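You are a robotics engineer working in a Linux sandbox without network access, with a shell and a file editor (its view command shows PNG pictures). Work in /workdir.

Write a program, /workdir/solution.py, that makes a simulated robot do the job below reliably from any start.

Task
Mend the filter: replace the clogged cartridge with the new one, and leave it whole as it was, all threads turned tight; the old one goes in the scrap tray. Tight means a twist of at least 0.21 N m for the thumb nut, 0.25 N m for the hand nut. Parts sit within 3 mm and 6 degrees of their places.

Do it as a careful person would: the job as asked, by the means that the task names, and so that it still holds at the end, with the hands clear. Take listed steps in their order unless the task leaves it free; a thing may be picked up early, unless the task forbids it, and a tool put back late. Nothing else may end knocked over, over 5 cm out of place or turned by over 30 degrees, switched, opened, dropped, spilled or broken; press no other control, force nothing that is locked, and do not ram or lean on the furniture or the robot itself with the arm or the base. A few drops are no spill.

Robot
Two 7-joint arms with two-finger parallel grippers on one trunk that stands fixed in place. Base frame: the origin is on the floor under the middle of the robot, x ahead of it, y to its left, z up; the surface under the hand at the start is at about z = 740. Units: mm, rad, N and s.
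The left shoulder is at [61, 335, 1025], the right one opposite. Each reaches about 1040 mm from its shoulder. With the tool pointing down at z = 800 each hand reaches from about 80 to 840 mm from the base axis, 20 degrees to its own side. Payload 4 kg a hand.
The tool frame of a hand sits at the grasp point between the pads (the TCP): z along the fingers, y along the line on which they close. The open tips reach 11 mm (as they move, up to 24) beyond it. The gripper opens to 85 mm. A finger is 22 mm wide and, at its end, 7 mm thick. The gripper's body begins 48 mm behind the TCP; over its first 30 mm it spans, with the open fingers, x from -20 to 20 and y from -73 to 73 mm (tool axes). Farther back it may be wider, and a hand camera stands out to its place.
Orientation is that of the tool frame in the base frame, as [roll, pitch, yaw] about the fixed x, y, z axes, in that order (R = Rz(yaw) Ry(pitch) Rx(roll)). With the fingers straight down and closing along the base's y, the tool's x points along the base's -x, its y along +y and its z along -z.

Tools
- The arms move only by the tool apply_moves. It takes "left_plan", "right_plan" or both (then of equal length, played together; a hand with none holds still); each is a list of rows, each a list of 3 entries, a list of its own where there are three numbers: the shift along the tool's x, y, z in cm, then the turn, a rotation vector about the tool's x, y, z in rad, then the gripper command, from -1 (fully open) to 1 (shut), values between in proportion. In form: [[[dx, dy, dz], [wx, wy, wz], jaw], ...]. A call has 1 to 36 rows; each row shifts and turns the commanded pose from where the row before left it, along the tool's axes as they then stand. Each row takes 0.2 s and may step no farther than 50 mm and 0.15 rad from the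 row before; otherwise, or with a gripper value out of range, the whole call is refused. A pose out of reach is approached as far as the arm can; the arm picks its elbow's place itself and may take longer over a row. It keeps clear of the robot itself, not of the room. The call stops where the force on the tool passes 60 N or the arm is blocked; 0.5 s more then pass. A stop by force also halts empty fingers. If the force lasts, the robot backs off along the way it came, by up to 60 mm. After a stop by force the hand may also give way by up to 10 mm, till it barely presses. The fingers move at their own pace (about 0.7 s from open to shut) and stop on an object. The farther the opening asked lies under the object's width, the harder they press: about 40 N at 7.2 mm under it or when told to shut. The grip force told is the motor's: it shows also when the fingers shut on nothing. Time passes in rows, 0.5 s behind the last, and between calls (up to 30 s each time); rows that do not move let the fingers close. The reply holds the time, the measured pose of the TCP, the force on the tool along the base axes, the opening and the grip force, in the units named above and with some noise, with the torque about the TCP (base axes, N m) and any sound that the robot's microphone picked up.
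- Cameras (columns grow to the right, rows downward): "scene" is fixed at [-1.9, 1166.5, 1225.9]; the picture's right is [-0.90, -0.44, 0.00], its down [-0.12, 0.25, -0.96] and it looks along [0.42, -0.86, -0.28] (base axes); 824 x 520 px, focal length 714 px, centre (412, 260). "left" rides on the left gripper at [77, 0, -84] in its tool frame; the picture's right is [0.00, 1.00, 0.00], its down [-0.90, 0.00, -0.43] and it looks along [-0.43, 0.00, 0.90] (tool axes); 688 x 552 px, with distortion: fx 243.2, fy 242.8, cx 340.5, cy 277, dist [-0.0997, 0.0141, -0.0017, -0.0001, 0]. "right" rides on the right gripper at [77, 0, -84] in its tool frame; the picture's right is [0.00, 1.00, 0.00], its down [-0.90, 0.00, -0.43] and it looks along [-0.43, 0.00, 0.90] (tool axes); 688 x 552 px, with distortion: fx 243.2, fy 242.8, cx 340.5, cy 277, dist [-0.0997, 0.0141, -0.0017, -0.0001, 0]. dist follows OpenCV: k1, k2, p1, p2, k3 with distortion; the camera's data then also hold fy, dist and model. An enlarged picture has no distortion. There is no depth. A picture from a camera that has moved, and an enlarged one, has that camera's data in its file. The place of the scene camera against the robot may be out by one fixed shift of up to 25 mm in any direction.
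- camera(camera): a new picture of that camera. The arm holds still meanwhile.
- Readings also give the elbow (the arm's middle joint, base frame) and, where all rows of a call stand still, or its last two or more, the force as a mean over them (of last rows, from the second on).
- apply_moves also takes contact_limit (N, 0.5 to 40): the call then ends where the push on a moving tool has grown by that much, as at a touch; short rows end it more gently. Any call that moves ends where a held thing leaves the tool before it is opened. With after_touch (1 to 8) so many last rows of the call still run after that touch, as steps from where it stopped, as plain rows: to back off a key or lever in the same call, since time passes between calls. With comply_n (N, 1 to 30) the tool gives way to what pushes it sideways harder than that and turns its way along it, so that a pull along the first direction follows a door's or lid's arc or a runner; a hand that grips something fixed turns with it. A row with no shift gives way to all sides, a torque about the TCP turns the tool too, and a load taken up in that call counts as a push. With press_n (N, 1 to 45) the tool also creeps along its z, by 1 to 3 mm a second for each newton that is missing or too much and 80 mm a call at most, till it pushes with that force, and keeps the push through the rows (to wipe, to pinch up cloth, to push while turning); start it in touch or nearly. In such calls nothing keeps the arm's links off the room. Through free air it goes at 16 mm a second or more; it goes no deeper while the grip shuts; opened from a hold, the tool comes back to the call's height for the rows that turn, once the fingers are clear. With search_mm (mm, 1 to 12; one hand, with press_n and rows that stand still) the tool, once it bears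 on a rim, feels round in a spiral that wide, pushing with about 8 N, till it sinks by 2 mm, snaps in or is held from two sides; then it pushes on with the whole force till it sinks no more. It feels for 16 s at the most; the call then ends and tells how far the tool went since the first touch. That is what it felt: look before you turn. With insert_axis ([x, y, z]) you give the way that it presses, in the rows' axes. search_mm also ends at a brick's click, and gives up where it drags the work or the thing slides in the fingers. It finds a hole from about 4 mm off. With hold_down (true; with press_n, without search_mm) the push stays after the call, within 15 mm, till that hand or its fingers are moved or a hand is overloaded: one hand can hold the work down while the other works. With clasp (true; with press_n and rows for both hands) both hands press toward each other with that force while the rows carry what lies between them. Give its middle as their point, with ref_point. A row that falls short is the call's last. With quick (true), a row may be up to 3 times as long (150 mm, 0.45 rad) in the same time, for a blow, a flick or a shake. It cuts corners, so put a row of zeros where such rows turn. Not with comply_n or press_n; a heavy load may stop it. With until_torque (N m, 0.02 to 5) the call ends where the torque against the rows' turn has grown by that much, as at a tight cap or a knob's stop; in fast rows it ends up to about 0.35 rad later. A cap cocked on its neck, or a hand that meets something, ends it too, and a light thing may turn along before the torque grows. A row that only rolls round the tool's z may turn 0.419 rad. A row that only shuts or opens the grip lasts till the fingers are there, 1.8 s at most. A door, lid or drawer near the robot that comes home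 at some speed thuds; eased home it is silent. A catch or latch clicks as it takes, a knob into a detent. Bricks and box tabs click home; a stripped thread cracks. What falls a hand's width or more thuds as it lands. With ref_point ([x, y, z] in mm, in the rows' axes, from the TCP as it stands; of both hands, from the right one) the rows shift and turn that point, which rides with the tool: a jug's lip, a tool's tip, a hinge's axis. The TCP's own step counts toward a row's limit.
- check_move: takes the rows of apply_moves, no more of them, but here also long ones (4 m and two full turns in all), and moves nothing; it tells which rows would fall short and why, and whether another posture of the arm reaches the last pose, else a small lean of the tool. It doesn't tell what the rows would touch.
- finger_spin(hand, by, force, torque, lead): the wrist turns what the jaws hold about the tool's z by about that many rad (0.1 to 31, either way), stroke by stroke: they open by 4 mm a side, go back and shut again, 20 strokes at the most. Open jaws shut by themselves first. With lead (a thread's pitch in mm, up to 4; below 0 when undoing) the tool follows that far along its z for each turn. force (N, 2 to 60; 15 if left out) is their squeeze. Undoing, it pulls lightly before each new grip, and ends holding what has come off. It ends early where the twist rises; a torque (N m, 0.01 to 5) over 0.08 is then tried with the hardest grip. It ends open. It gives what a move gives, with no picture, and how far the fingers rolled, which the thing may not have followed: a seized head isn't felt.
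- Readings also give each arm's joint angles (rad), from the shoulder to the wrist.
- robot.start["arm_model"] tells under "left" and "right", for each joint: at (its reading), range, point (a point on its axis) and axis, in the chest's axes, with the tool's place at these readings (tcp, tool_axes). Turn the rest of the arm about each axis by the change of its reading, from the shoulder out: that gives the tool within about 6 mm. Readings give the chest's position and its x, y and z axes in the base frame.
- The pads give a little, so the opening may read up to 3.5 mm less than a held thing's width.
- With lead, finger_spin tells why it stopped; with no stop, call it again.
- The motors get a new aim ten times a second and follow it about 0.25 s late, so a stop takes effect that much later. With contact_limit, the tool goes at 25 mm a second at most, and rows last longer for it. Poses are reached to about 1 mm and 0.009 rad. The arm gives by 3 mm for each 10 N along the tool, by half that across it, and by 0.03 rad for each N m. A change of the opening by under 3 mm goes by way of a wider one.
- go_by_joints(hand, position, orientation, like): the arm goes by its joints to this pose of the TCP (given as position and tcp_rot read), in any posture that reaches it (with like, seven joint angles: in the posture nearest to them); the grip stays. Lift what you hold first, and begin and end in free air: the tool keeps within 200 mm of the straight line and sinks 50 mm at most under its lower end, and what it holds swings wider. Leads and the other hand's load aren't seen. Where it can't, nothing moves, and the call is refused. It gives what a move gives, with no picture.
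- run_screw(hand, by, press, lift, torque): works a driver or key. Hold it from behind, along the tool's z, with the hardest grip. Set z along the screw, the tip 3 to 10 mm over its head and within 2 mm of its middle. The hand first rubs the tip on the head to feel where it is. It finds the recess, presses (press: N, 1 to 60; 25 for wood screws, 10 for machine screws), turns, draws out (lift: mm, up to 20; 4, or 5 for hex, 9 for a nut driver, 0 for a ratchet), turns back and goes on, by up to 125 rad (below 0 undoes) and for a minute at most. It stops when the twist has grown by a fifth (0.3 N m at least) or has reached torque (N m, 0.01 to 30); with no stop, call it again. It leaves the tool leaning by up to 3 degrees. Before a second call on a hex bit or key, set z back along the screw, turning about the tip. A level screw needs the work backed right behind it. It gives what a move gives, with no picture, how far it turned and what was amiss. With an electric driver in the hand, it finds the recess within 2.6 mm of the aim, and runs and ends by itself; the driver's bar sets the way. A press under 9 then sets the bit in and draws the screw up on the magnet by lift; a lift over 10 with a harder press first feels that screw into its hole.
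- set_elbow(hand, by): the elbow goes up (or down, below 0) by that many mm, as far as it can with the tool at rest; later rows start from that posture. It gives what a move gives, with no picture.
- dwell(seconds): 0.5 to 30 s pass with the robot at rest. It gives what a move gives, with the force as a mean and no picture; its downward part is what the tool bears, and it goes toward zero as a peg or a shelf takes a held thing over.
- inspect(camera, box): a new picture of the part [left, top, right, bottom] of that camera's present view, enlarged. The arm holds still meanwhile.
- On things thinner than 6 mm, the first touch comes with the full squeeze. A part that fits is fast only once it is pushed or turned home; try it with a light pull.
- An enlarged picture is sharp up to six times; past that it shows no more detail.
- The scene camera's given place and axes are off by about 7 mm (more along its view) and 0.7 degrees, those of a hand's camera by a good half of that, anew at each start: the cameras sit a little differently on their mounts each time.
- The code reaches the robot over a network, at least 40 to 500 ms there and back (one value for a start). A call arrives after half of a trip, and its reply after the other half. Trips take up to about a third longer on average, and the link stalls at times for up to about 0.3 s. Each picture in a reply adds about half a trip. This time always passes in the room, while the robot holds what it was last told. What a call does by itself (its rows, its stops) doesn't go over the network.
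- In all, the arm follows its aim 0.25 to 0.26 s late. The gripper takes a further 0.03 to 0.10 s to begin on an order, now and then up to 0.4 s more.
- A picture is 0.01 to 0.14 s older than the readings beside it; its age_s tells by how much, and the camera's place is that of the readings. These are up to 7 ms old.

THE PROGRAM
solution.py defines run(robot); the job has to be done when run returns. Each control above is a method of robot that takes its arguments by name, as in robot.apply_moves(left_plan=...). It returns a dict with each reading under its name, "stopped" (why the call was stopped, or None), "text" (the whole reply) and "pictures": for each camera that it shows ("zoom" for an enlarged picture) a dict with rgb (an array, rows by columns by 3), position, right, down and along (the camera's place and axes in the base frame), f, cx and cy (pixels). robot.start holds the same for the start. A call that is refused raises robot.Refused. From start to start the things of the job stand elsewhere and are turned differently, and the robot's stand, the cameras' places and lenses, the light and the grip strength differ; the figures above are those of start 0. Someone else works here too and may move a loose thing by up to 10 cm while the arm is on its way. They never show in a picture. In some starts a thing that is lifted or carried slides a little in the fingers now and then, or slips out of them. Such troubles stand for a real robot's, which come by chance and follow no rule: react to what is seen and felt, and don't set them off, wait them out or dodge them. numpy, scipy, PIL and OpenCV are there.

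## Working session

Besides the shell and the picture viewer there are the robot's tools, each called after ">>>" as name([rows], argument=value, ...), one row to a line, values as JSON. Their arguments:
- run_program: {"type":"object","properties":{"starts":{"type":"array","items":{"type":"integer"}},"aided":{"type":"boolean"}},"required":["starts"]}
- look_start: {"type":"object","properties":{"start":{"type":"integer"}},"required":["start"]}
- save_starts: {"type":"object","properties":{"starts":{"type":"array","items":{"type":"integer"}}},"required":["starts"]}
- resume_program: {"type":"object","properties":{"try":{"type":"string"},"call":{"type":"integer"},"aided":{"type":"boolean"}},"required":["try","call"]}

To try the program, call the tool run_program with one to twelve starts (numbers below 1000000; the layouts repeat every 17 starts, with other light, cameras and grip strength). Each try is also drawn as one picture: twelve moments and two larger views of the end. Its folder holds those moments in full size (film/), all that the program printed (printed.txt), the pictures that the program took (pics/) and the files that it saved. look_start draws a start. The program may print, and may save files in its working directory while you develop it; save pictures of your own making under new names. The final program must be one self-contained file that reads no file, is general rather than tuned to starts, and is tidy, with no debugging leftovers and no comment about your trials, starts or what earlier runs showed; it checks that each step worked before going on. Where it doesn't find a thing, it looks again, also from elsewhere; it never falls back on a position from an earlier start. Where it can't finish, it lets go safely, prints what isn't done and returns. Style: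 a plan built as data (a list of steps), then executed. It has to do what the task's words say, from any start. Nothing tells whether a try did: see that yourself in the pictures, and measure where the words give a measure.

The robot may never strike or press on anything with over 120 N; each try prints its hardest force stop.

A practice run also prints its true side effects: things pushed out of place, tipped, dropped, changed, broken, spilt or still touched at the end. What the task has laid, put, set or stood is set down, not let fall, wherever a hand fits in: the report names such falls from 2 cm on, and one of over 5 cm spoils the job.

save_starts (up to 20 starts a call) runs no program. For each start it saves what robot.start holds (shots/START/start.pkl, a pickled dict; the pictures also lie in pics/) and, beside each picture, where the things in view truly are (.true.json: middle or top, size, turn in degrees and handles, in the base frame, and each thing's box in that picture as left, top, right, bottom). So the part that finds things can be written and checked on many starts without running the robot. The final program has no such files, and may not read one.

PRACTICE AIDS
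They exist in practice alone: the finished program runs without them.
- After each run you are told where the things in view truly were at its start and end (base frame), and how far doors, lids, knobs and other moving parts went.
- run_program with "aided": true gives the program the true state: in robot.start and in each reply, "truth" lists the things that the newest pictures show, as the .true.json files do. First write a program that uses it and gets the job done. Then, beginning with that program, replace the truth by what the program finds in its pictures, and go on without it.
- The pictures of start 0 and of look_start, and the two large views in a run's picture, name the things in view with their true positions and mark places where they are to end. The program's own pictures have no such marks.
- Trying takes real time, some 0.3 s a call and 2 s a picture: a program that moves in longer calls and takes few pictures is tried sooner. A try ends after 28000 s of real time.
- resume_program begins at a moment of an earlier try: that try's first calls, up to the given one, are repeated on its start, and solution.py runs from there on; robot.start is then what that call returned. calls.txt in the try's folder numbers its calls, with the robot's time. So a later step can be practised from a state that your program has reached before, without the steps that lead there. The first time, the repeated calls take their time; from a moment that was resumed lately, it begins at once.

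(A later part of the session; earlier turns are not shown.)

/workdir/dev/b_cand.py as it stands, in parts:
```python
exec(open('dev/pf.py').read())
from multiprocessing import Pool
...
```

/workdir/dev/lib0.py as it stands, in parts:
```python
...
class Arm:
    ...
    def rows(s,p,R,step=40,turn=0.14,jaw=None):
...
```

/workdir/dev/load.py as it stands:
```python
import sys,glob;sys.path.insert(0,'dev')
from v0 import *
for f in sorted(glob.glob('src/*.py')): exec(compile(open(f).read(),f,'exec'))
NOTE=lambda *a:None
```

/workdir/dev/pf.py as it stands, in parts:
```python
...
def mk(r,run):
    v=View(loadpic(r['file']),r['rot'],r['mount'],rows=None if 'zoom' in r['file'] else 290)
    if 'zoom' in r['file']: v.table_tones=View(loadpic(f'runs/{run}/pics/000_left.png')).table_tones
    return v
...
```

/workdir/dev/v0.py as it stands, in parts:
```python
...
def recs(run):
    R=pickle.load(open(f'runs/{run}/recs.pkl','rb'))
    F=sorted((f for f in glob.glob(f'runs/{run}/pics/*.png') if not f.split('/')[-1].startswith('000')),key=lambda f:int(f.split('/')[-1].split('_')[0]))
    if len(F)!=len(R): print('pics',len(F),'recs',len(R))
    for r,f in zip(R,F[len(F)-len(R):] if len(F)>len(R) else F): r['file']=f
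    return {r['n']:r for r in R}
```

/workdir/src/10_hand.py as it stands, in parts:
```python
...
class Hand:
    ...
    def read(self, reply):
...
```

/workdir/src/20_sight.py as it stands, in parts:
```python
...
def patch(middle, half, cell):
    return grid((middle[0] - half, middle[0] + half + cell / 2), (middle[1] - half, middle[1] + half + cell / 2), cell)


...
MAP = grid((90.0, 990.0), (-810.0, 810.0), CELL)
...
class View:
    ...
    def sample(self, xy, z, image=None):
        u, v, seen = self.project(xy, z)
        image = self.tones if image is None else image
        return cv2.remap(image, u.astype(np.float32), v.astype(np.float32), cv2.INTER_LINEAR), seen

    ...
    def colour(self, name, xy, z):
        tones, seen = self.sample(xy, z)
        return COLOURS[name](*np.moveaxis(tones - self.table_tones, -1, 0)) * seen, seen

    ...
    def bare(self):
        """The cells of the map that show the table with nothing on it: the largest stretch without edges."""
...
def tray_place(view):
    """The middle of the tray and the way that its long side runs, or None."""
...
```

View /tmp/m.png

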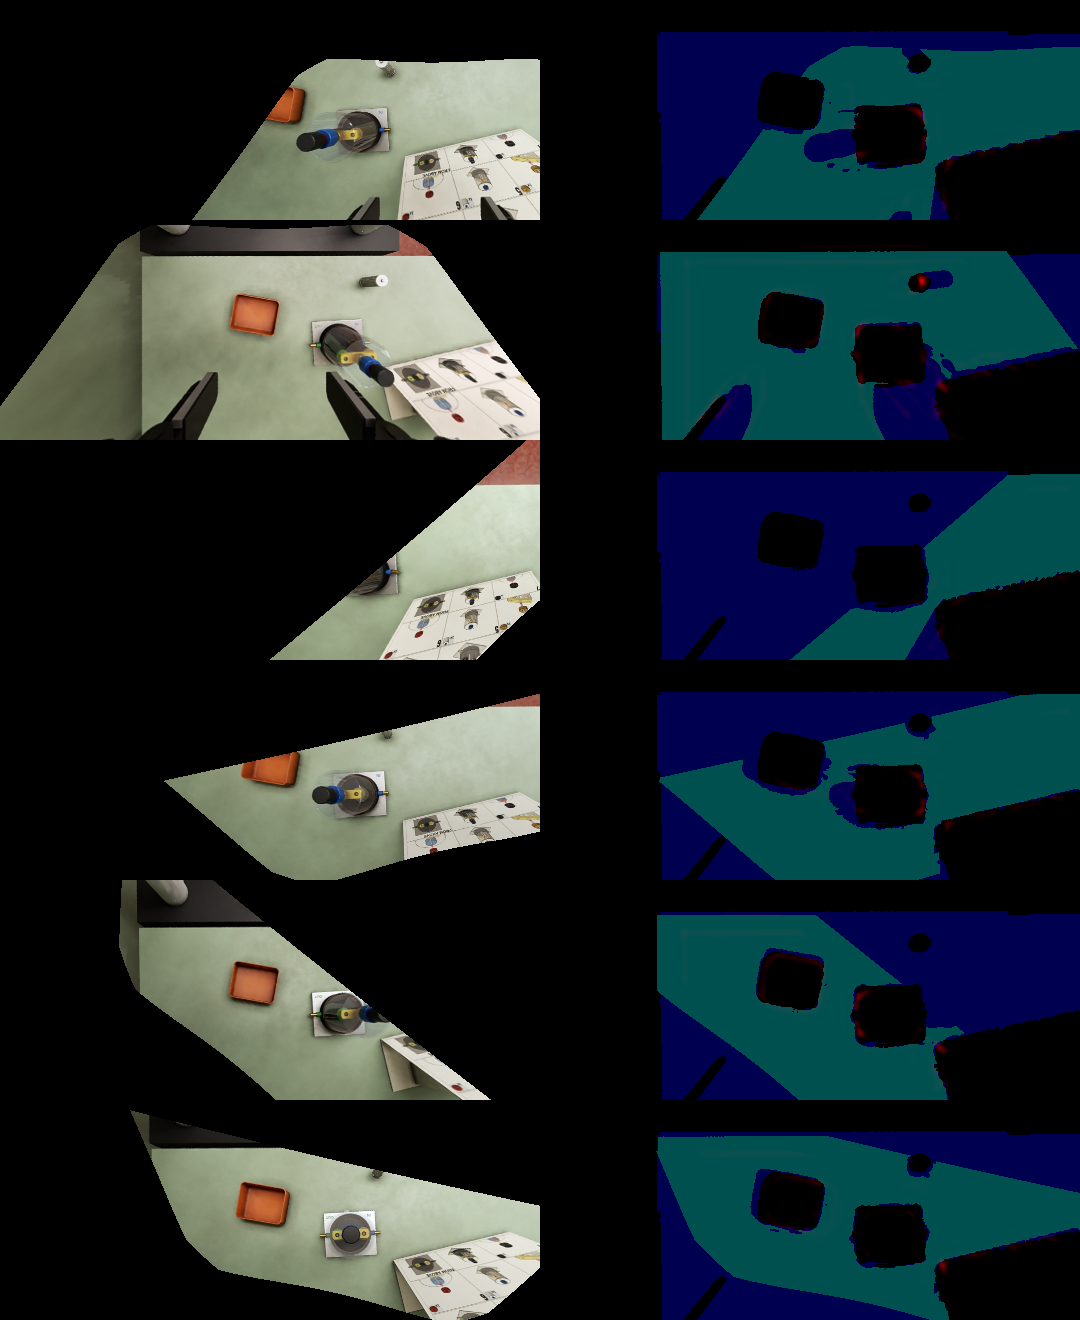

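```bash
cd /workdir && cat > /tmp/t.py <<'E'
exec(open('dev/pf.py').read())
run='021_start59';R=recs(run);rows=[]
for n in [n for n in sorted(R) if 368<n<407 and 'zoom' not in R[n]['file']]:
    v=mk(R[n],run);T=np.array([578.,-160.]);xy=patch(T,140,1.5)[:186,:186]
    im=v.sample(xy,775,v.picture['rgb'])[0];l=v.colour('orange',xy,775)[0]
    to=v.sample(patch(T,30,3),744)[0].reshape(-1,3).mean(axis=0)-v.table_tones
    d=np.linalg.norm(MAP-T,axis=2)
    print(n,v.place,tray_place(v),to,v.table_tones,v.bare[(d>110)&(d<130)].mean())
    rows.append(np.vstack([im,np.dstack([l*255]*3).astype(np.uint8)]))
Image.fromarray(np.hstack(rows)).save('/tmp/m.png')
E
python3 /tmp/t.py
```

```text
373 [ 491.22  758.19 1136.23] None [-0.74  0.81 -0.56] [ 4.98 -0.12 -0.16] 0.0
377 [ 481.52  874.17 1183.94] None [-1.17  0.58 -0.3 ] [ 4.93 -0.12 -0.17] 0.0
380 [ 489.67  627.97 1185.13] None [-0.73  0.78 -0.53] [ 5.11 -0.09 -0.14] 0.042438732815301854
383 [ 361.3   758.42 1183.33] None [-0.65  0.72 -0.47] [ 4.99 -0.11 -0.16] 0.0
386 [ 597.83  755.87 1183.72] None [-0.7   0.8  -0.53] [ 4.97 -0.11 -0.16] 0.0
389 [ 408.31  925.48 1183.93] None [-1.53  0.1   0.18] [ 4.88 -0.13 -0.17] 0.0
392 [ 489.7   460.43 1183.33] None [-0.63  0.79 -0.52] [ 4.9  -0.09 -0.14] 0.5002988643156007
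398 [ 522.08  128.25 1133.63] (array([ 564.3, -146.4]), 1.1071487694436986) [-0.56  0.78 -0.44] [ 4.98 -0.11 -0.15] 0.5642558278541542
402 [ 522.08  128.25 1133.63] None [-0.56  0.78 -0.44] [ 4.91 -0.11 -0.15] 0.5642558278541542
406 [ 522.22  260.09 1182.53] (array([ 578.4, -149.7]), 1.1071487694436986) [-0.61  0.78 -0.48] [ 4.92 -0.1  -0.14] 0.6049013747758517
```

View /tmp/m.png

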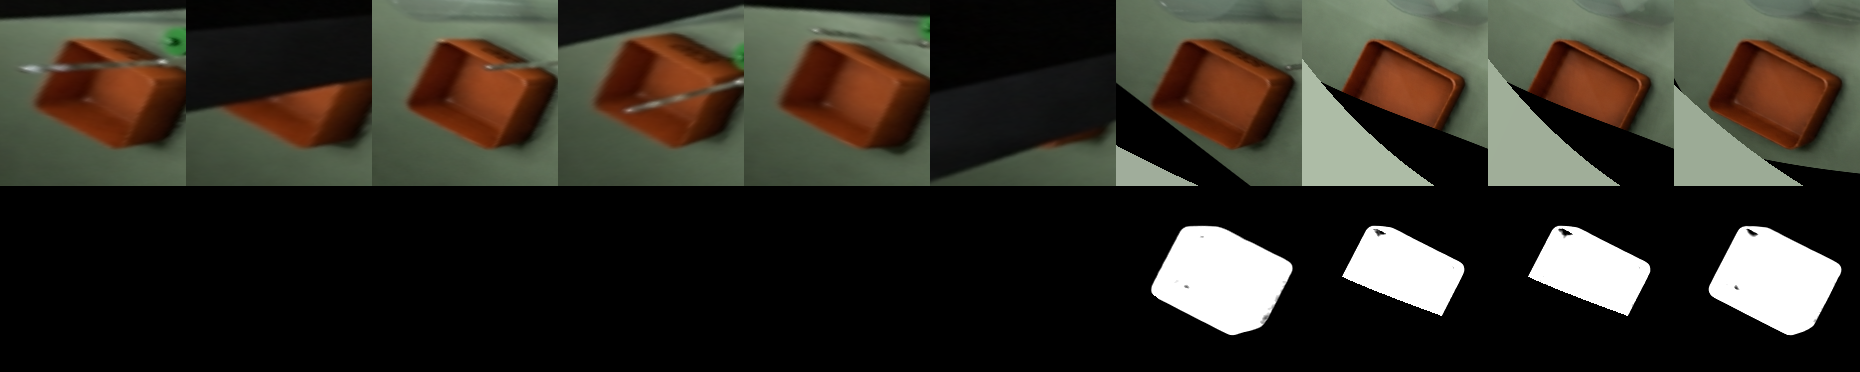

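```bash
cd /workdir && wc -l src/*.py && cat src/00_head.py && cat build.sh
```

```text
   83 src/00_head.py
  212 src/10_hand.py
  314 src/20_sight.py
  114 src/22_fallen.py
  871 src/30_job.py
 1594 total
"""Replace the clogged cartridge of the rainwater filter and build the filter up again.

Lengths are in mm, angles in rad, forces in N, twists in N m; places are in the base frame.
"""
import contextlib
import functools
import itertools
import math
from dataclasses import dataclass, replace

import cv2
import numpy as np
from scipy.ndimage import binary_opening, gaussian_filter1d
from scipy.optimize import least_squares
from scipy.spatial.transform import Rotation

TABLE = 740.0
CELL = 3.0
ROD_TOP = TABLE + 173.0
SPIGOT = 36.0               # of each cartridge from the rod
BOWL_RADIUS, BOWL_TOP = 67.5, TABLE + 36.0
PLATE_TOP = TABLE + 6.0
LEAFLET_HEIGHT, LEAFLET_SLOPE = 270.0, 1.6
GAP = 20.0                  # under a part that is carried
CLEAR = ROD_TOP + GAP       # the foot of a part that is carried passes over everything at this height
TRAY_SIZE = (150.0, 120.0, 35.0)
TRAY_FLOOR = TABLE + 4.0
ATTEMPTS = 6
CAMERA_BEHIND = 77.0        # of the hand's camera behind the TCP
HIGH = TABLE + 305.0        # an empty hand passes over everything at this height
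NEAREST = 270.0             # the camera keeps this far ahead of the trunk
TRIANGLE = np.array([[0.0, 0.0], [-60.0, 125.0], [-40.0, -130.0]])      # places to look from, about a thing
HOVER = 65.0                # of the hand over its gripping height for a close look
SWING = 2.5                 # the wrist may turn this far from the middle of its range
PULL = 2.8                  # a nut is lifted in such steps to feel whether its thread holds
FINGER_ROW = 290            # the fingers show below this row of a picture
STOWED_JOINTS = (0.0, -0.3, 0.0, 1.3, 0.0, 1.1)


@dataclass(frozen=True)
class Part:
    name: str
    colour: str
    width: float            # between the jaws
    height: float           # from its foot to its top face
    piece: float            # the height of the piece at its top that it is gripped by
    face: float             # radius of its top face
    radius: float           # of the room it takes up
    seat: float             # of its foot over the table, in the filter
    grip: float             # of the TCP over its foot
    aside: float = 0.0      # of its middle ahead of the TCP, so that the hand misses the rod
    lead: float = 0.0       # of its thread
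    travel: float = 0.0     # along its thread, from tight to free
    twist: float = 0.0      # that it is turned tight with
    free: float = CLEAR     # the height of its foot from which it can leave the filter sideways
    mark: float = 0.0       # radius of a ring that only its underside shows
    pip: float = 0.0        # stands up from its top face by this much
    tell: tuple = ()        # width, height and rise of another piece, which tells its top end from its foot


HAND_NUT = Part("hand nut", "black", 38.0, 20.0, 20.0, 16.7, 19.0, 163.0, 24.0, lead=1.0, travel=6.3, twist=0.36,
                mark=4.5)
WASHER = Part("sealing washer", "red", 28.0, 10.0, 10.0, 13.3, 14.0, 153.0, 25.5)
COVER = Part("filter cover", "blue", 44.0, 127.0, 18.0, 20.7, 62.0, 26.0, 133.5, tell=(123.0, 109.0, -63.5))
THUMB_NUT = Part("thumb nut", "yellow", 30.0, 16.0, 14.0, 14.5, 15.0, 106.0, 26.0, lead=1.5, travel=10.0, twist=0.3,
                 mark=10.0, tell=(20.0, 4.0, -7.0))
BAR = Part("clamp bar", "yellow", 24.0, 10.0, 10.0, 12.0, 50.0, 96.0, 26.0, aside=30.0)
OLD = Part("clogged cartridge", "brown", 36.0, 70.0, 70.0, 17.9, 18.0, 26.0, 76.0, free=BOWL_TOP + 25.0,
           pip=7.0, tell=(10.0, 7.0, 38.5))
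NEW = replace(OLD, name="new cartridge", colour="white")
CARBON = replace(OLD, name="carbon cartridge", colour="green")


class Trouble(Exception):
    """A step that did not work."""


class Lost(Trouble):
    """A part is not where it should be."""

    def __init__(self, part, what):
        super().__init__(f"the {part.name} {what}")
        self.part = part
#!/bin/sh
cd /workdir
if [ "$1" = dev ]; then cat src/*.py dev/harness.py > solution.py; else cat src/*.py | grep -v '^ *NOTE(' > solution.py; fi
python3 -c "import ast;ast.parse(open('solution.py').read())" && wc -l solution.py
```

```bash
cd /workdir && cat src/10_hand.py
```

```text
# ---------------------------------------------------------------- the arms

def wrap(angle):
    return (angle + math.pi) % (2 * math.pi) - math.pi


def unit(angle):
    return np.array([np.cos(angle), np.sin(angle)])


def turn(vector):
    return Rotation.from_rotvec(vector).as_matrix()


def tool_axes(heading, lean=0.0):
    """Fingers down and the camera looking along `heading`; a lean tips the fingers that way too."""
    c, s = math.cos(heading), math.sin(heading)
    return np.array([[-c, -s, 0.0], [-s, c, 0.0], [0.0, 0.0, -1.0]]) @ turn([0.0, -lean, 0.0])


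@functools.cache
def hand_skin(opening):
    """Points that fill out the fingers, links, body, wrist and fittings of a hand, in its own axes."""
    jaw = opening / 2
    boxes = [((-11, 11), (jaw, jaw + 8), (-20, 23)), ((-14, 14), (jaw, jaw + 30), (-45, -22)), ((-20, 20), (0, 70), (-95, -48)),
             ((-40, 40), (0, 40), (-310, -100)), ((-54, -32), (0, 17), (-126, -86)), ((62, 95), (0, 17), (-120, -87)),
             ((40, 76), (0, 45), (-165, -140))]
    half = [point for box in boxes
            for point in itertools.product(*(np.linspace(low, high, 2 + int((high - low) / 14)) for low, high in box))]
    return np.concatenate([half, np.multiply(half, [1, -1, 1])])


def jaw_for(opening):
    return float(np.clip(1.0 - opening / 42.5, -1.0, 1.0))


class Hand:
    """One arm. It keeps its aim as a place, a heading that is not wrapped, and a lean.

    Where the robot has tipped the tool out of that aim, `askew` holds by how much, and the next move takes it out.
    """

    def __init__(self, robot, side):
        self.robot, self.side = robot, side
        self.model = robot.start["arm_model"][side]
        self.chest = np.array(robot.start["chest position"], float)
        shoulder, elbow, wrist = np.array(self.model["point"])[1::2]
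        self.shoulder = self.chest + shoulder
        self.length = np.linalg.norm(wrist - self.model["tcp"])
        upper, lower = self.links = np.linalg.norm(elbow - shoulder), np.linalg.norm(wrist - elbow)
        folded = np.linalg.norm([upper, 0.0] + lower * unit(self.model["range"][3][1]))
        self.span = (folded + 20.0, upper + lower - 15.0)
        self.jaw, self.load, self.snug = -1.0, None, 0.0
        self.read(robot.start)
        self.heading, self.lean = self.measured_heading(), 0.0
        self.aim_here()

    def read(self, reply):
        key = self.side + "_"
        self.pos = np.array(reply[key + "position"], float)
        self.rot = Rotation.from_euler("xyz", reply[key + "tcp_rot"]).as_matrix()
        self.joints = np.array(reply[key + "joint angles"], float)
        self.width = reply[key + "gripper_width"]
        self.force = np.array(reply.get(key + "mean force", reply[key + "wrist_force"]), float)
        self.twist = reply[key + "torque"][2]
        self.stopped = reply["stopped"]

    def measured_heading(self):
        return math.atan2(-self.rot[0, 1], self.rot[1, 1])

    def miss_turn(self):
        """The turn from the aim to how the tool stands."""
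        return Rotation.from_matrix(tool_axes(self.heading, self.lean).T @ self.rot).as_rotvec()

    def aim_here(self):
        self.heading += wrap(self.measured_heading() - self.heading)
        self.aim, self.askew = self.pos.copy(), self.miss_turn()

    def easy_heading(self, xy):
        """The heading that leaves the wrist in the middle of its range."""
        return math.atan2(self.shoulder[1] - xy[1], self.shoulder[0] - xy[0]) % (2 * math.pi)

    def within_range(self, xy, heading):
        easy = self.easy_heading(xy)
        return easy + wrap(heading - easy)

    def stretch(self, pos, heading=0.0, lean=0.0):
        """By how much a pose is too far from the shoulder or, below zero, too near."""
        along = tool_axes(heading, lean)[:, 2]
        wrist = pos - self.length * along - self.shoulder
        distance, (upper, lower) = np.linalg.norm(wrist), self.links
        if not self.span[0] <= distance <= self.span[1]:
            return distance - np.clip(distance, *self.span)
        slope = math.asin(wrist[2] / distance) - math.acos((distance ** 2 + lower ** 2 - upper ** 2) / (2 * distance * lower))
        forearm = [*(math.cos(slope) * unit(math.atan2(wrist[1], wrist[0]))), math.sin(slope)]
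        return float(along @ forearm < math.cos(self.model["range"][5][1] - 0.07))

    def reachable(self, pos, heading=0.0, lean=0.0):
        """The nearest place at the same height that the arm reaches."""
        pos = np.array(pos, float)
        for _ in range(100):
            stretch = self.stretch(pos, heading, lean)
            if not stretch:
                break
            pos[:2] += math.copysign(4.0, stretch) * unit(self.easy_heading(pos))
        return pos

    def by_joints(self, pos, rot, like):
        self.read(self.robot.go_by_joints(
            hand=self.side, position=[float(v) for v in pos], like=[float(v) for v in like],
            orientation=Rotation.from_matrix(rot).as_euler("xyz").tolist()))

    def unwind(self):
        """In free air, bring the elbow upright and the wrist to the middle of its range."""
        heading = self.easy_heading(self.aim)
        self.by_joints(self.aim, tool_axes(heading), [wrap(math.pi - heading), 0.2, 0.0, 1.5, 0.0, 1.45, 0.0])
        self.heading, self.lean, self.askew = heading, 0.0, np.zeros(3)

    def stow(self):
        """Raise the arm in front of its own shoulder, out of the other arm's way."""
        joints = np.array([*STOWED_JOINTS, np.clip(self.joints[6], -2.6, 2.6)])
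        rot, shift = np.eye(3), np.zeros(3)
        for axis, point, angle in zip(self.model["axis"], self.model["point"], joints - self.model["at"]):
            step = turn(np.array(axis) * angle)
            shift, rot = shift + rot @ (point - step @ point), rot @ step
        self.by_joints(self.chest + rot @ self.model["tcp"] + shift, rot @ np.array(self.model["tool_axes"]).T, joints)

    def still(self, count=1):
        return [[[0.0, 0.0, 0.0], [0.0, 0.0, 0.0], self.jaw]] * count

    def play(self, rows, **options):
        for first in range(0, len(rows), 36):
            self.read(self.robot.apply_moves(**{self.side + "_plan": rows[first:first + 36]}, **options))
            if self.stopped:
                break

    def take(self, part):
        self.load, self.snug = part, self.width

    def check_load(self):
        if self.load and self.width < self.snug - 3.5:
            part, self.load = self.load, None
            raise Lost(part, "slipped out of the fingers")

    def move(self, pos, heading=None, lean=None, step=40.0, hold=0, **options):
        """A straight move. False where it ended early; the aim is then where it got to."""
        shift = np.array(pos, float) - self.aim
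        swing = 0.0 if heading is None else heading - self.heading
        tip = 0.0 if lean is None else lean - self.lean
        angle = math.hypot(swing, tip) + np.linalg.norm(self.askew)
        count = max(1, math.ceil(np.linalg.norm(shift) / step), math.ceil(angle / 0.145))
        frames = [tool_axes(self.heading + swing * share, self.lean + tip * share) @ turn(self.askew * (1 - share))
                  for share in np.linspace(0, 1, count + 1)]
        rows = [[(a.T @ shift / count / 10).tolist(), Rotation.from_matrix(a.T @ b).as_rotvec().tolist(), self.jaw]
                for a, b in zip(frames, frames[1:])]
        self.play(rows + self.still(hold), **options)
        done = 1.0
        if self.stopped and abs(swing) * 60.0 > np.linalg.norm(shift):
            done = np.clip(0.5 + wrap(self.measured_heading() - self.heading - swing / 2) / swing, 0.0, 1.0)
        elif self.stopped and shift @ shift > 0.01:
            done = np.clip((self.pos - self.aim) @ shift / (shift @ shift), 0.0, 1.0)
        self.aim, self.heading, self.lean = self.aim + shift * done, self.heading + swing * done, self.lean + tip * done
        self.askew = self.askew * (1 - done)
        astray = (np.linalg.norm(self.pos - self.aim) > 10.0
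                  or abs(wrap(self.measured_heading() - self.heading)) > 0.1)
        if astray:
            self.aim_here()
        self.check_load()
        return not (self.stopped or astray)

    def go(self, pos, heading=None, lean=None, **options):
        """A straight move through free air."""
        if not self.move(pos, heading, lean, **options):
            raise Trouble(f"the hand did not get to {np.round(pos)}: {self.stopped or 'out of reach'}")

    def to_height(self, z, **options):
        return self.move([self.aim[0], self.aim[1], z], **options)

    def settle(self, tolerance=0.4):
        """Take out what the arm misses its aim by."""
        goal, self.askew = tool_axes(self.heading, self.lean), np.zeros(3)
        for _ in range(5):
            miss, twist = self.aim - self.pos, -self.miss_turn()
            askew = np.linalg.norm(twist) > 0.008
            if np.linalg.norm(miss[:2]) < tolerance and abs(miss[2]) < 2 * tolerance and not askew:
                return
            if np.linalg.norm(miss) > 25 or np.linalg.norm(twist) > 0.14:
                raise Trouble("the arm does not reach its aim")
            self.play([[(goal.T @ miss * 0.08).tolist(), (twist * 0.8 * askew).tolist(), self.jaw]] + self.still())
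            self.check_load()

    def set_jaw(self, opening, wait=1):
        self.jaw = jaw_for(opening)
        self.play(self.still(wait))

    def feel_in(self):
        """Feel round for the hole under the held part, and push the part on."""
        self.play(self.still(), press_n=8.0, search_mm=4.0)
        self.aim_here()
        self.check_load()

    def tighten(self, part):
        """Turn a nut until the twist is reached. True where it was."""
        self.load = None
        reply = self.robot.finger_spin(hand=self.side, by=4.0, force=20.0, torque=part.twist, lead=part.lead)
        self.read(reply)
        self.aim_here()
        self.heading, self.jaw = self.within_range(self.aim, self.heading), jaw_for(self.width)
        NOTE("tighten", reply["text"][-150:].replace("\n", " | "), self.heading - self.easy_heading(self.aim))
        return "rose to the torque" in reply["text"]
```

```bash
cd /workdir && cat src/20_sight.py
```

```text
# ---------------------------------------------------------------- seeing

def ramp(value, zero, one):
    return np.clip((value - zero) / (one - zero), 0.0, 1.0)


def grid(x_range, y_range, cell):
    return np.dstack(np.meshgrid(np.arange(*x_range, cell), np.arange(*y_range, cell), indexing="ij"))


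def patch(middle, half, cell):
    return grid((middle[0] - half, middle[0] + half + cell / 2), (middle[1] - half, middle[1] + half + cell / 2), cell)


def ring_mean(image, inner, outer):
    """The mean over a ring round each cell; the radii are in cells."""
    size = math.ceil(outer)
    distance = np.hypot(*np.mgrid[-size:size + 1, -size:size + 1])
    kernel = ((distance >= inner) & (distance <= outer)).astype(np.float32)
    return cv2.filter2D(image.astype(np.float32), -1, kernel / kernel.sum(), borderType=cv2.BORDER_CONSTANT)


def grown(image, margin):
    """The highest value within a margin round each cell of the map."""
    size = 2 * round(margin / CELL) + 1
    return cv2.dilate(image.astype(np.float32), cv2.getStructuringElement(cv2.MORPH_ELLIPSE, (size, size)))


def peak(score):
    return np.unravel_index(np.argmax(score), score.shape)


MAP = grid((90.0, 990.0), (-810.0, 810.0), CELL)


def disc(middle, radius):
    return np.linalg.norm(MAP - middle, axis=2) < radius


def slab(middle, yaw, size):
    return (np.abs((MAP - middle) @ turn([0.0, 0.0, yaw])[:2, :2]) < np.divide(size, 2)).all(axis=2)


def map_values(image, xy):
    cells = np.clip(np.round((xy - MAP[0, 0]) / CELL).astype(int), 0, np.array(image.shape[:2]) - 1)
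    return image[cells[..., 0], cells[..., 1]]


# How much a spot looks like a colour, from its brightness and its redness and blueness against the table's.
COLOURS = {
    "black": lambda light, red, blue: ramp(-light, 0.0, 1.0) * ramp(red, 0.5, 0.25),
    "white": lambda light, red, blue: ramp(light + 1.5 * np.minimum(red, 0.12) + 1.5 * np.minimum(blue, 0.22), -1.0, 1.5) * 4,
    "yellow": lambda light, red, blue: ramp(-blue, 0.05, 0.45) * ramp(red, 0.6, 0.4),
    "orange": lambda light, red, blue: ramp(red, 0.3, 0.55) * ramp(-blue, 0.05, 0.25),
    "red": lambda light, red, blue: ramp(red, 0.35, 0.8),
    "blue": lambda light, red, blue: ramp(blue, 0.2, 0.5),
    "brown": lambda light, red, blue: (ramp(red - blue, 0.08, 0.3) * ramp(red + 0.45 * light, 0.45, 0.3)
                                       * ramp(blue, -0.6, -0.45) * ramp(light, -1.5, -1.1)),
}


class View:
    """A picture and where it was taken from. `mount` is the camera's true shift and turn on the hand."""

    def __init__(self, picture, tool=np.eye(3), mount=np.zeros(6), rows=None):
        self.picture, self.tool, self.rows = picture, tool, rows or picture["rgb"].shape[0] - 2
        logs = np.log(picture["rgb"].astype(np.float32) + 10.0)
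        self.tones = cv2.GaussianBlur(
            np.dstack([logs.mean(axis=2), logs[..., 0] - logs[..., 1], logs[..., 2] - logs[..., 1]]), (0, 0), 0.7)
        self.set_mount(mount)

    def set_mount(self, mount):
        axes = np.array([self.picture[name] for name in ("right", "down", "along")], float).T
        self.axes = turn(self.tool @ mount[3:]) @ axes
        self.place = self.picture["position"] + self.tool @ mount[:3]

    def project(self, xy, z):
        """The pixels of points at height z, and which of them are in the picture."""
        lens = self.picture
        xy = np.asarray(xy, float)
        ray = (np.concatenate([xy, np.broadcast_to(z, xy.shape[:-1])[..., None]], axis=-1) - self.place) @ self.axes
        ahead = ray[..., 2] > 0.45 * np.linalg.norm(ray, axis=-1)
        x, y = np.moveaxis(ray[..., :2] / np.where(ahead, ray[..., 2], 1e6)[..., None], -1, 0)
        if "dist" in lens:
            k1, k2, p1, p2, k3 = lens["dist"]
            r2 = x * x + y * y
            k = 1 + r2 * (k1 + r2 * (k2 + r2 * k3))
            x, y = x * k + 2 * p1 * x * y + p2 * (r2 + 2 * x * x), y * k + p1 * (r2 + 2 * y * y) + 2 * p2 * x * y
        u, v = lens["cx"] + lens["f"] * x, lens["cy"] + lens.get("fy", lens["f"]) * y
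        return u, v, ahead & (u > 1) & (v > 1) & (u < self.tones.shape[1] - 2) & (v < self.rows)

    def rays(self, xy, z):
        return (np.column_stack([xy, np.full(len(xy), z)]) - self.place) @ self.axes

    def land(self, rays, z):
        """Where rays, given in the camera's axes, come to height z."""
        ways = rays @ self.axes.T
        return self.place[:2] + ways[:, :2] * ((z - self.place[2]) / ways[:, 2:])

    def sample(self, xy, z, image=None):
        u, v, seen = self.project(xy, z)
        image = self.tones if image is None else image
        return cv2.remap(image, u.astype(np.float32), v.astype(np.float32), cv2.INTER_LINEAR), seen

    def table_tones(self):
        tones, seen = self.sample(grid((280.0, 600.0), (-450.0, 600.0), 8.0), TABLE)
        return np.median(tones[seen] if seen.any() else self.tones.reshape(-1, 3), axis=0)

    def colour(self, name, xy, z):
        tones, seen = self.sample(xy, z)
        return COLOURS[name](*np.moveaxis(tones - self.table_tones, -1, 0)) * seen, seen

    def seen(self):
        return self.project(MAP, TABLE)[2]

    def bare(self):
        """The cells of the map that show the table with nothing on it: the largest stretch without edges."""
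        smooth = cv2.GaussianBlur(self.tones, (0, 0), 1.0)
        steps = [cv2.Sobel(smooth, -1, *order, scale=0.125) for order in ((1, 0), (0, 1))]
        edges = np.sqrt(sum(step * step for step in steps).sum(axis=2))
        edges, seen = self.sample(MAP, TABLE, cv2.dilate(edges, np.ones((3, 3))))
        light, red, blue = np.moveaxis(self.sample(MAP, TABLE, smooth)[0] - self.table_tones, -1, 0)
        plain = seen & (edges < max(0.018, 3.0 * np.median(edges[seen]))) & (light > -0.9) & (np.hypot(red, blue) < 0.25)
        count, labels, stats, _ = cv2.connectedComponentsWithStats(plain.astype(np.uint8), connectivity=4)
        if count < 2:
            return plain
        return labels == 1 + np.argmax(stats[1:, cv2.CC_STAT_AREA])


def footprint(part, yaw, margin, cell):
    """A mask of the part's top face, grown by a margin."""
    half = math.ceil((BAR.radius + 20 if part is BAR else part.face + 20) / cell)
    xy = np.dstack(np.mgrid[-half:half + 1, -half:half + 1]) * cell
    if part is BAR:
        return (np.abs(xy @ unit(yaw)) <= BAR.radius + margin) & (np.abs(xy @ unit(yaw + math.pi / 2)) <= BAR.face + margin)
    return np.linalg.norm(xy, axis=2) <= part.face + margin


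def colour_scores(view, part, xy, z):
    """How well the part's colour and shape stand out at each cell, and at which yaw."""
    cell = xy[1, 0, 0] - xy[0, 0, 0]
    likeness, seen = view.colour(part.colour, xy, z)
    yaws = np.radians(np.arange(0, 180, 6) if part is BAR else [0])
    scores = []
    for yaw in yaws:
        inside, rim = footprint(part, yaw, -2.0, cell), footprint(part, yaw, 14.0, cell) & ~footprint(part, yaw, 4.0, cell)
        kernel = (inside / inside.sum() - rim / rim.sum()).astype(np.float32)
        scores.append(cv2.filter2D(likeness.astype(np.float32), -1, kernel))
    return np.max(scores, axis=0) * (ring_mean(seen, 0, (part.face + 14) / cell) > 0.99), yaws[np.argmax(scores, axis=0)]


def best_cells(score, xy, count, apart, least):
    """The highest peaks of a score, some way apart."""
    score = score.copy()
    for _ in range(count):
        cell = peak(score)
        if score[cell] <= least:
            return
        yield cell
        score[np.linalg.norm(xy - xy[cell], axis=2) < apart] = -np.inf


def filter_places(views, bare):
    """Where the closed filter may stand: a patch that hides the table, with a dark bowl, yellow bar and black nut."""
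    def mean_over_views(colour, z, inner, outer):
        looks = [view.colour(colour, MAP, z) for view in views]
        total = sum(ring_mean(likeness, inner / CELL, outer / CELL) for likeness, _ in looks)
        return total / np.maximum(sum(seen for _, seen in looks), 1)

    score = (ramp(ring_mean(~bare, 0, 75 / CELL), 0.7, 1.0) * ramp(ring_mean(bare, 110 / CELL, 140 / CELL), 0.1, 0.7)
             * ramp(mean_over_views("yellow", TABLE + BAR.seat + BAR.height, 0, 50), 0.0, 0.1)
             * mean_over_views("black", TABLE + COVER.seat, 35, 62)
             * (0.3 + mean_over_views("black", TABLE + HAND_NUT.seat + HAND_NUT.height, 0, 16)))
    return [MAP[cell] for cell in best_cells(score, MAP, 3, 80.0, 0.03)]


def bowl_place(view, near, reach):
    """The middle of the filter's dark bowl, within `reach` of a guess."""
    cell = max(0.5, reach / 50)
    band = 8 * cell
    xy = patch(near, reach + BOWL_RADIUS + band, cell)
    light = view.sample(xy, BOWL_TOP)[0][..., 0]
    dark = ramp(light, *np.percentile(light, 75) - [0.0, 1.0])
    inside, outside = (ring_mean(dark, r / cell, (r + band) / cell) for r in (BOWL_RADIUS - band, BOWL_RADIUS))
    return xy[peak((inside - outside) * (np.linalg.norm(xy - near, axis=2) < reach))]


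def tray_place(view):
    """The middle of the tray and the way that its long side runs, or None."""
    likeness, seen = view.colour("orange", MAP, TABLE + TRAY_SIZE[2])
    mask = cv2.morphologyEx((likeness > 0.3).astype(np.uint8), cv2.MORPH_CLOSE, np.ones((5, 5), np.uint8))
    count, labels = cv2.connectedComponents(mask)
    for label in range(1, count):
        cells = MAP[labels == label].astype(np.float32)
        middle, sides, angle = cv2.minAreaRect(cells)
        distance = np.linalg.norm(MAP - middle, axis=2)
        if (np.abs(np.sort(sides)[::-1] - TRAY_SIZE[:2]).max() < 22 and len(cells) * CELL ** 2 > 0.7 * np.prod(sides)
                and view.bare[(distance > 110) & (distance < 130)].mean() > 0.3):
            return np.array(middle), math.radians(angle + 90 * (sides[0] < sides[1]))
    return None


def loose_places(view, part, bare):
    """How likely the part is to stand at each cell, and at which yaw: its colour, over a gap in the bare table."""
    score, yaws = colour_scores(view, part, MAP, TABLE + part.height)
    covered = ring_mean(~bare, 0, part.face / CELL)
    open_round = ring_mean(bare, (part.radius + 14) / CELL, (part.radius + 32) / CELL)
    return score * ramp(covered, -0.1, 0.8) * ramp(open_round, 0.3, 0.9), yaws


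def outline(part):
    """Points round the part's top face, and the way out of the face at each."""
    if part is not BAR:
        normals = unit(np.linspace(0, 2 * math.pi, 90, endpoint=False)).T
        return part.face * normals, normals
    sides = [([x, y * BAR.face], [0, y]) for y in (-1, 1) for x in np.linspace(-42, 42, 29)]
    ends = [([x * (BAR.radius - 1), y], [x, 0]) for x in (-1, 1) for y in np.linspace(-6, 6, 9)]
    return tuple(np.array(sides + ends, float).transpose(1, 0, 2))


def edge_offsets(view, points, normals, z, reach):
    """How far out from each point the first clear edge lies; nan where there is none."""
    step = 0.1
    offsets = np.arange(-reach - 0.5, reach + 0.5, step)
    tangents = normals[:, ::-1] * [-1, 1]
    lines = points[:, None] + offsets[:, None] * normals[:, None]
    samples = [view.sample(lines + side * tangents[:, None], z) for side in np.linspace(-0.5, 0.5, 5)]
    profiles = np.mean([tones for tones, _ in samples], axis=0)
    blur = max(0.15, 1.0 * (view.place[2] - z) / view.picture["f"])
    slope = np.linalg.norm(gaussian_filter1d(profiles, blur / step, axis=1, order=1, mode="nearest"), axis=2) * blur / step
    floor = np.maximum(max(0.008, 3.0 * np.percentile(slope, 30)), 0.2 * slope.max(axis=1, keepdims=True))
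    crest = (slope[:, 1:-1] > floor) & (slope[:, 1:-1] >= slope[:, :-2]) & (slope[:, 1:-1] > slope[:, 2:])
    return np.where(crest.any(axis=1) & samples[2][1].all(axis=1), offsets[1 + crest.argmax(axis=1)], np.nan)


@dataclass
class Fit:
    xy: np.ndarray
    yaw: float
    swell: float            # how much farther out the edge lies than it should
    share: float            # of the outline that agrees
    points: np.ndarray

    @property
    def good(self):
        return self.share > 0.55 and abs(self.swell) < 1.2


def fit_outline(view, part, xy, z, yaw=0.0):
    """Lay the outline of the part's top face on its edges, from a guess within a few mm."""
    model, ways = outline(part)
    xy, swell = np.array(xy, float), 0.0
    for reach in (4.5, 3.0, 2.0, 1.5):
        spin = turn([0.0, 0.0, yaw])[:2, :2]
        arms, normals = (model + swell * ways) @ spin.T, ways @ spin.T
        offsets = edge_offsets(view, xy + arms, normals, z, reach)
        found = np.isfinite(offsets)
        if found.sum() < 15:
            return Fit(xy, yaw, swell, 0.0, arms[:0])
        levers = arms[:, 0] * normals[:, 1] - arms[:, 1] * normals[:, 0]
        effect = np.column_stack([normals, levers / 30.0, np.ones(len(arms))])[found]
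        picks = np.random.default_rng(0).integers(found.sum(), size=(200, 6))
        trials = (np.linalg.pinv(effect[picks], rcond=0.02) @ offsets[found][picks][..., None])[..., 0]
        costs = np.minimum(np.abs(trials @ effect.T - offsets[found]), 0.5).mean(axis=1)
        change = trials[np.argmin(costs + 0.05 * np.abs(swell + trials[:, 3]))]
        for _ in range(3):
            agree = np.abs(effect @ change - offsets[found]) < 0.45
            change = np.linalg.lstsq(effect[agree], offsets[found][agree], rcond=0.02)[0]
        points = (xy + arms + offsets[:, None] * normals)[found][agree]
        xy, yaw, swell = xy + change[:2], yaw + change[2] / 30.0, float(np.clip(swell + change[3], -3.0, 3.0))
    return Fit(xy, yaw, swell, agree.sum() / len(model), points)


def locate(view, part, xy, z, yaw=0.0, reach=12.0):
    """The part's top face in a close picture, within `reach` of a guess, or None."""
    cell = 0.5
    model, ways = outline(part)
    steps = round(reach / cell)
    area = patch(xy, np.abs(model).max() + reach + 8, cell)
    tones, seen = view.sample(area, z)
    slopes = np.array(np.gradient(cv2.GaussianBlur(tones, (0, 0), 1.2), axis=(0, 1))) * seen[..., None]
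    guesses = []
    for trial_yaw in yaw + np.radians([-6, -3, 0, 3, 6] if part is BAR else [0]):
        spin = turn([0.0, 0.0, trial_yaw])[:2, :2]
        votes = 0.0
        for point, way in zip(model[::2] @ spin.T, ways[::2] @ spin.T):
            i, j = np.round((xy + point - area[0, 0]) / cell).astype(int)
            across = np.tensordot(way, slopes[:, i - steps:i + steps + 1, j - steps:j + steps + 1], 1)
            votes = votes + np.tanh(np.linalg.norm(across, axis=2) / 0.03)
        places = patch(xy, steps * cell, cell)
        guesses += [(votes[best], places[best], trial_yaw) for best in best_cells(votes, places, 3, 3.0, 0.0)]
    guesses.sort(key=lambda guess: -guess[0])
    fits = [fit_outline(view, part, place, z, trial_yaw) for _, place, trial_yaw in guesses[:3]]
    return max((fit for fit in fits if fit.good), key=lambda fit: fit.share - 0.2 * abs(fit.swell), default=None)


def calibrate(sightings, z, radius, guess):
    """The camera's mount and the middle of a disc, from views and the points on its rim in each."""
    rays = [view.rays(points, z) for view, points in sightings]

    def misses(values):
        rims = []
        for (view, _), ray in zip(sightings, rays):
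            view.set_mount(values[:6])
            rims.append(np.linalg.norm(view.land(ray, z) - values[6:8], axis=1) - radius - values[8])
        return np.concatenate([*rims, values[:3] / 5.0, values[3:6] / 0.01, values[8:] / 0.3])

    result = least_squares(misses, [0.0] * 6 + [*guess, 0.0], x_scale=[1, 1, 1, 0.01, 0.01, 0.01, 1, 1, 1])
    return result.x[:6], result.x[6:8], float(np.std(result.fun[:-7]))
```

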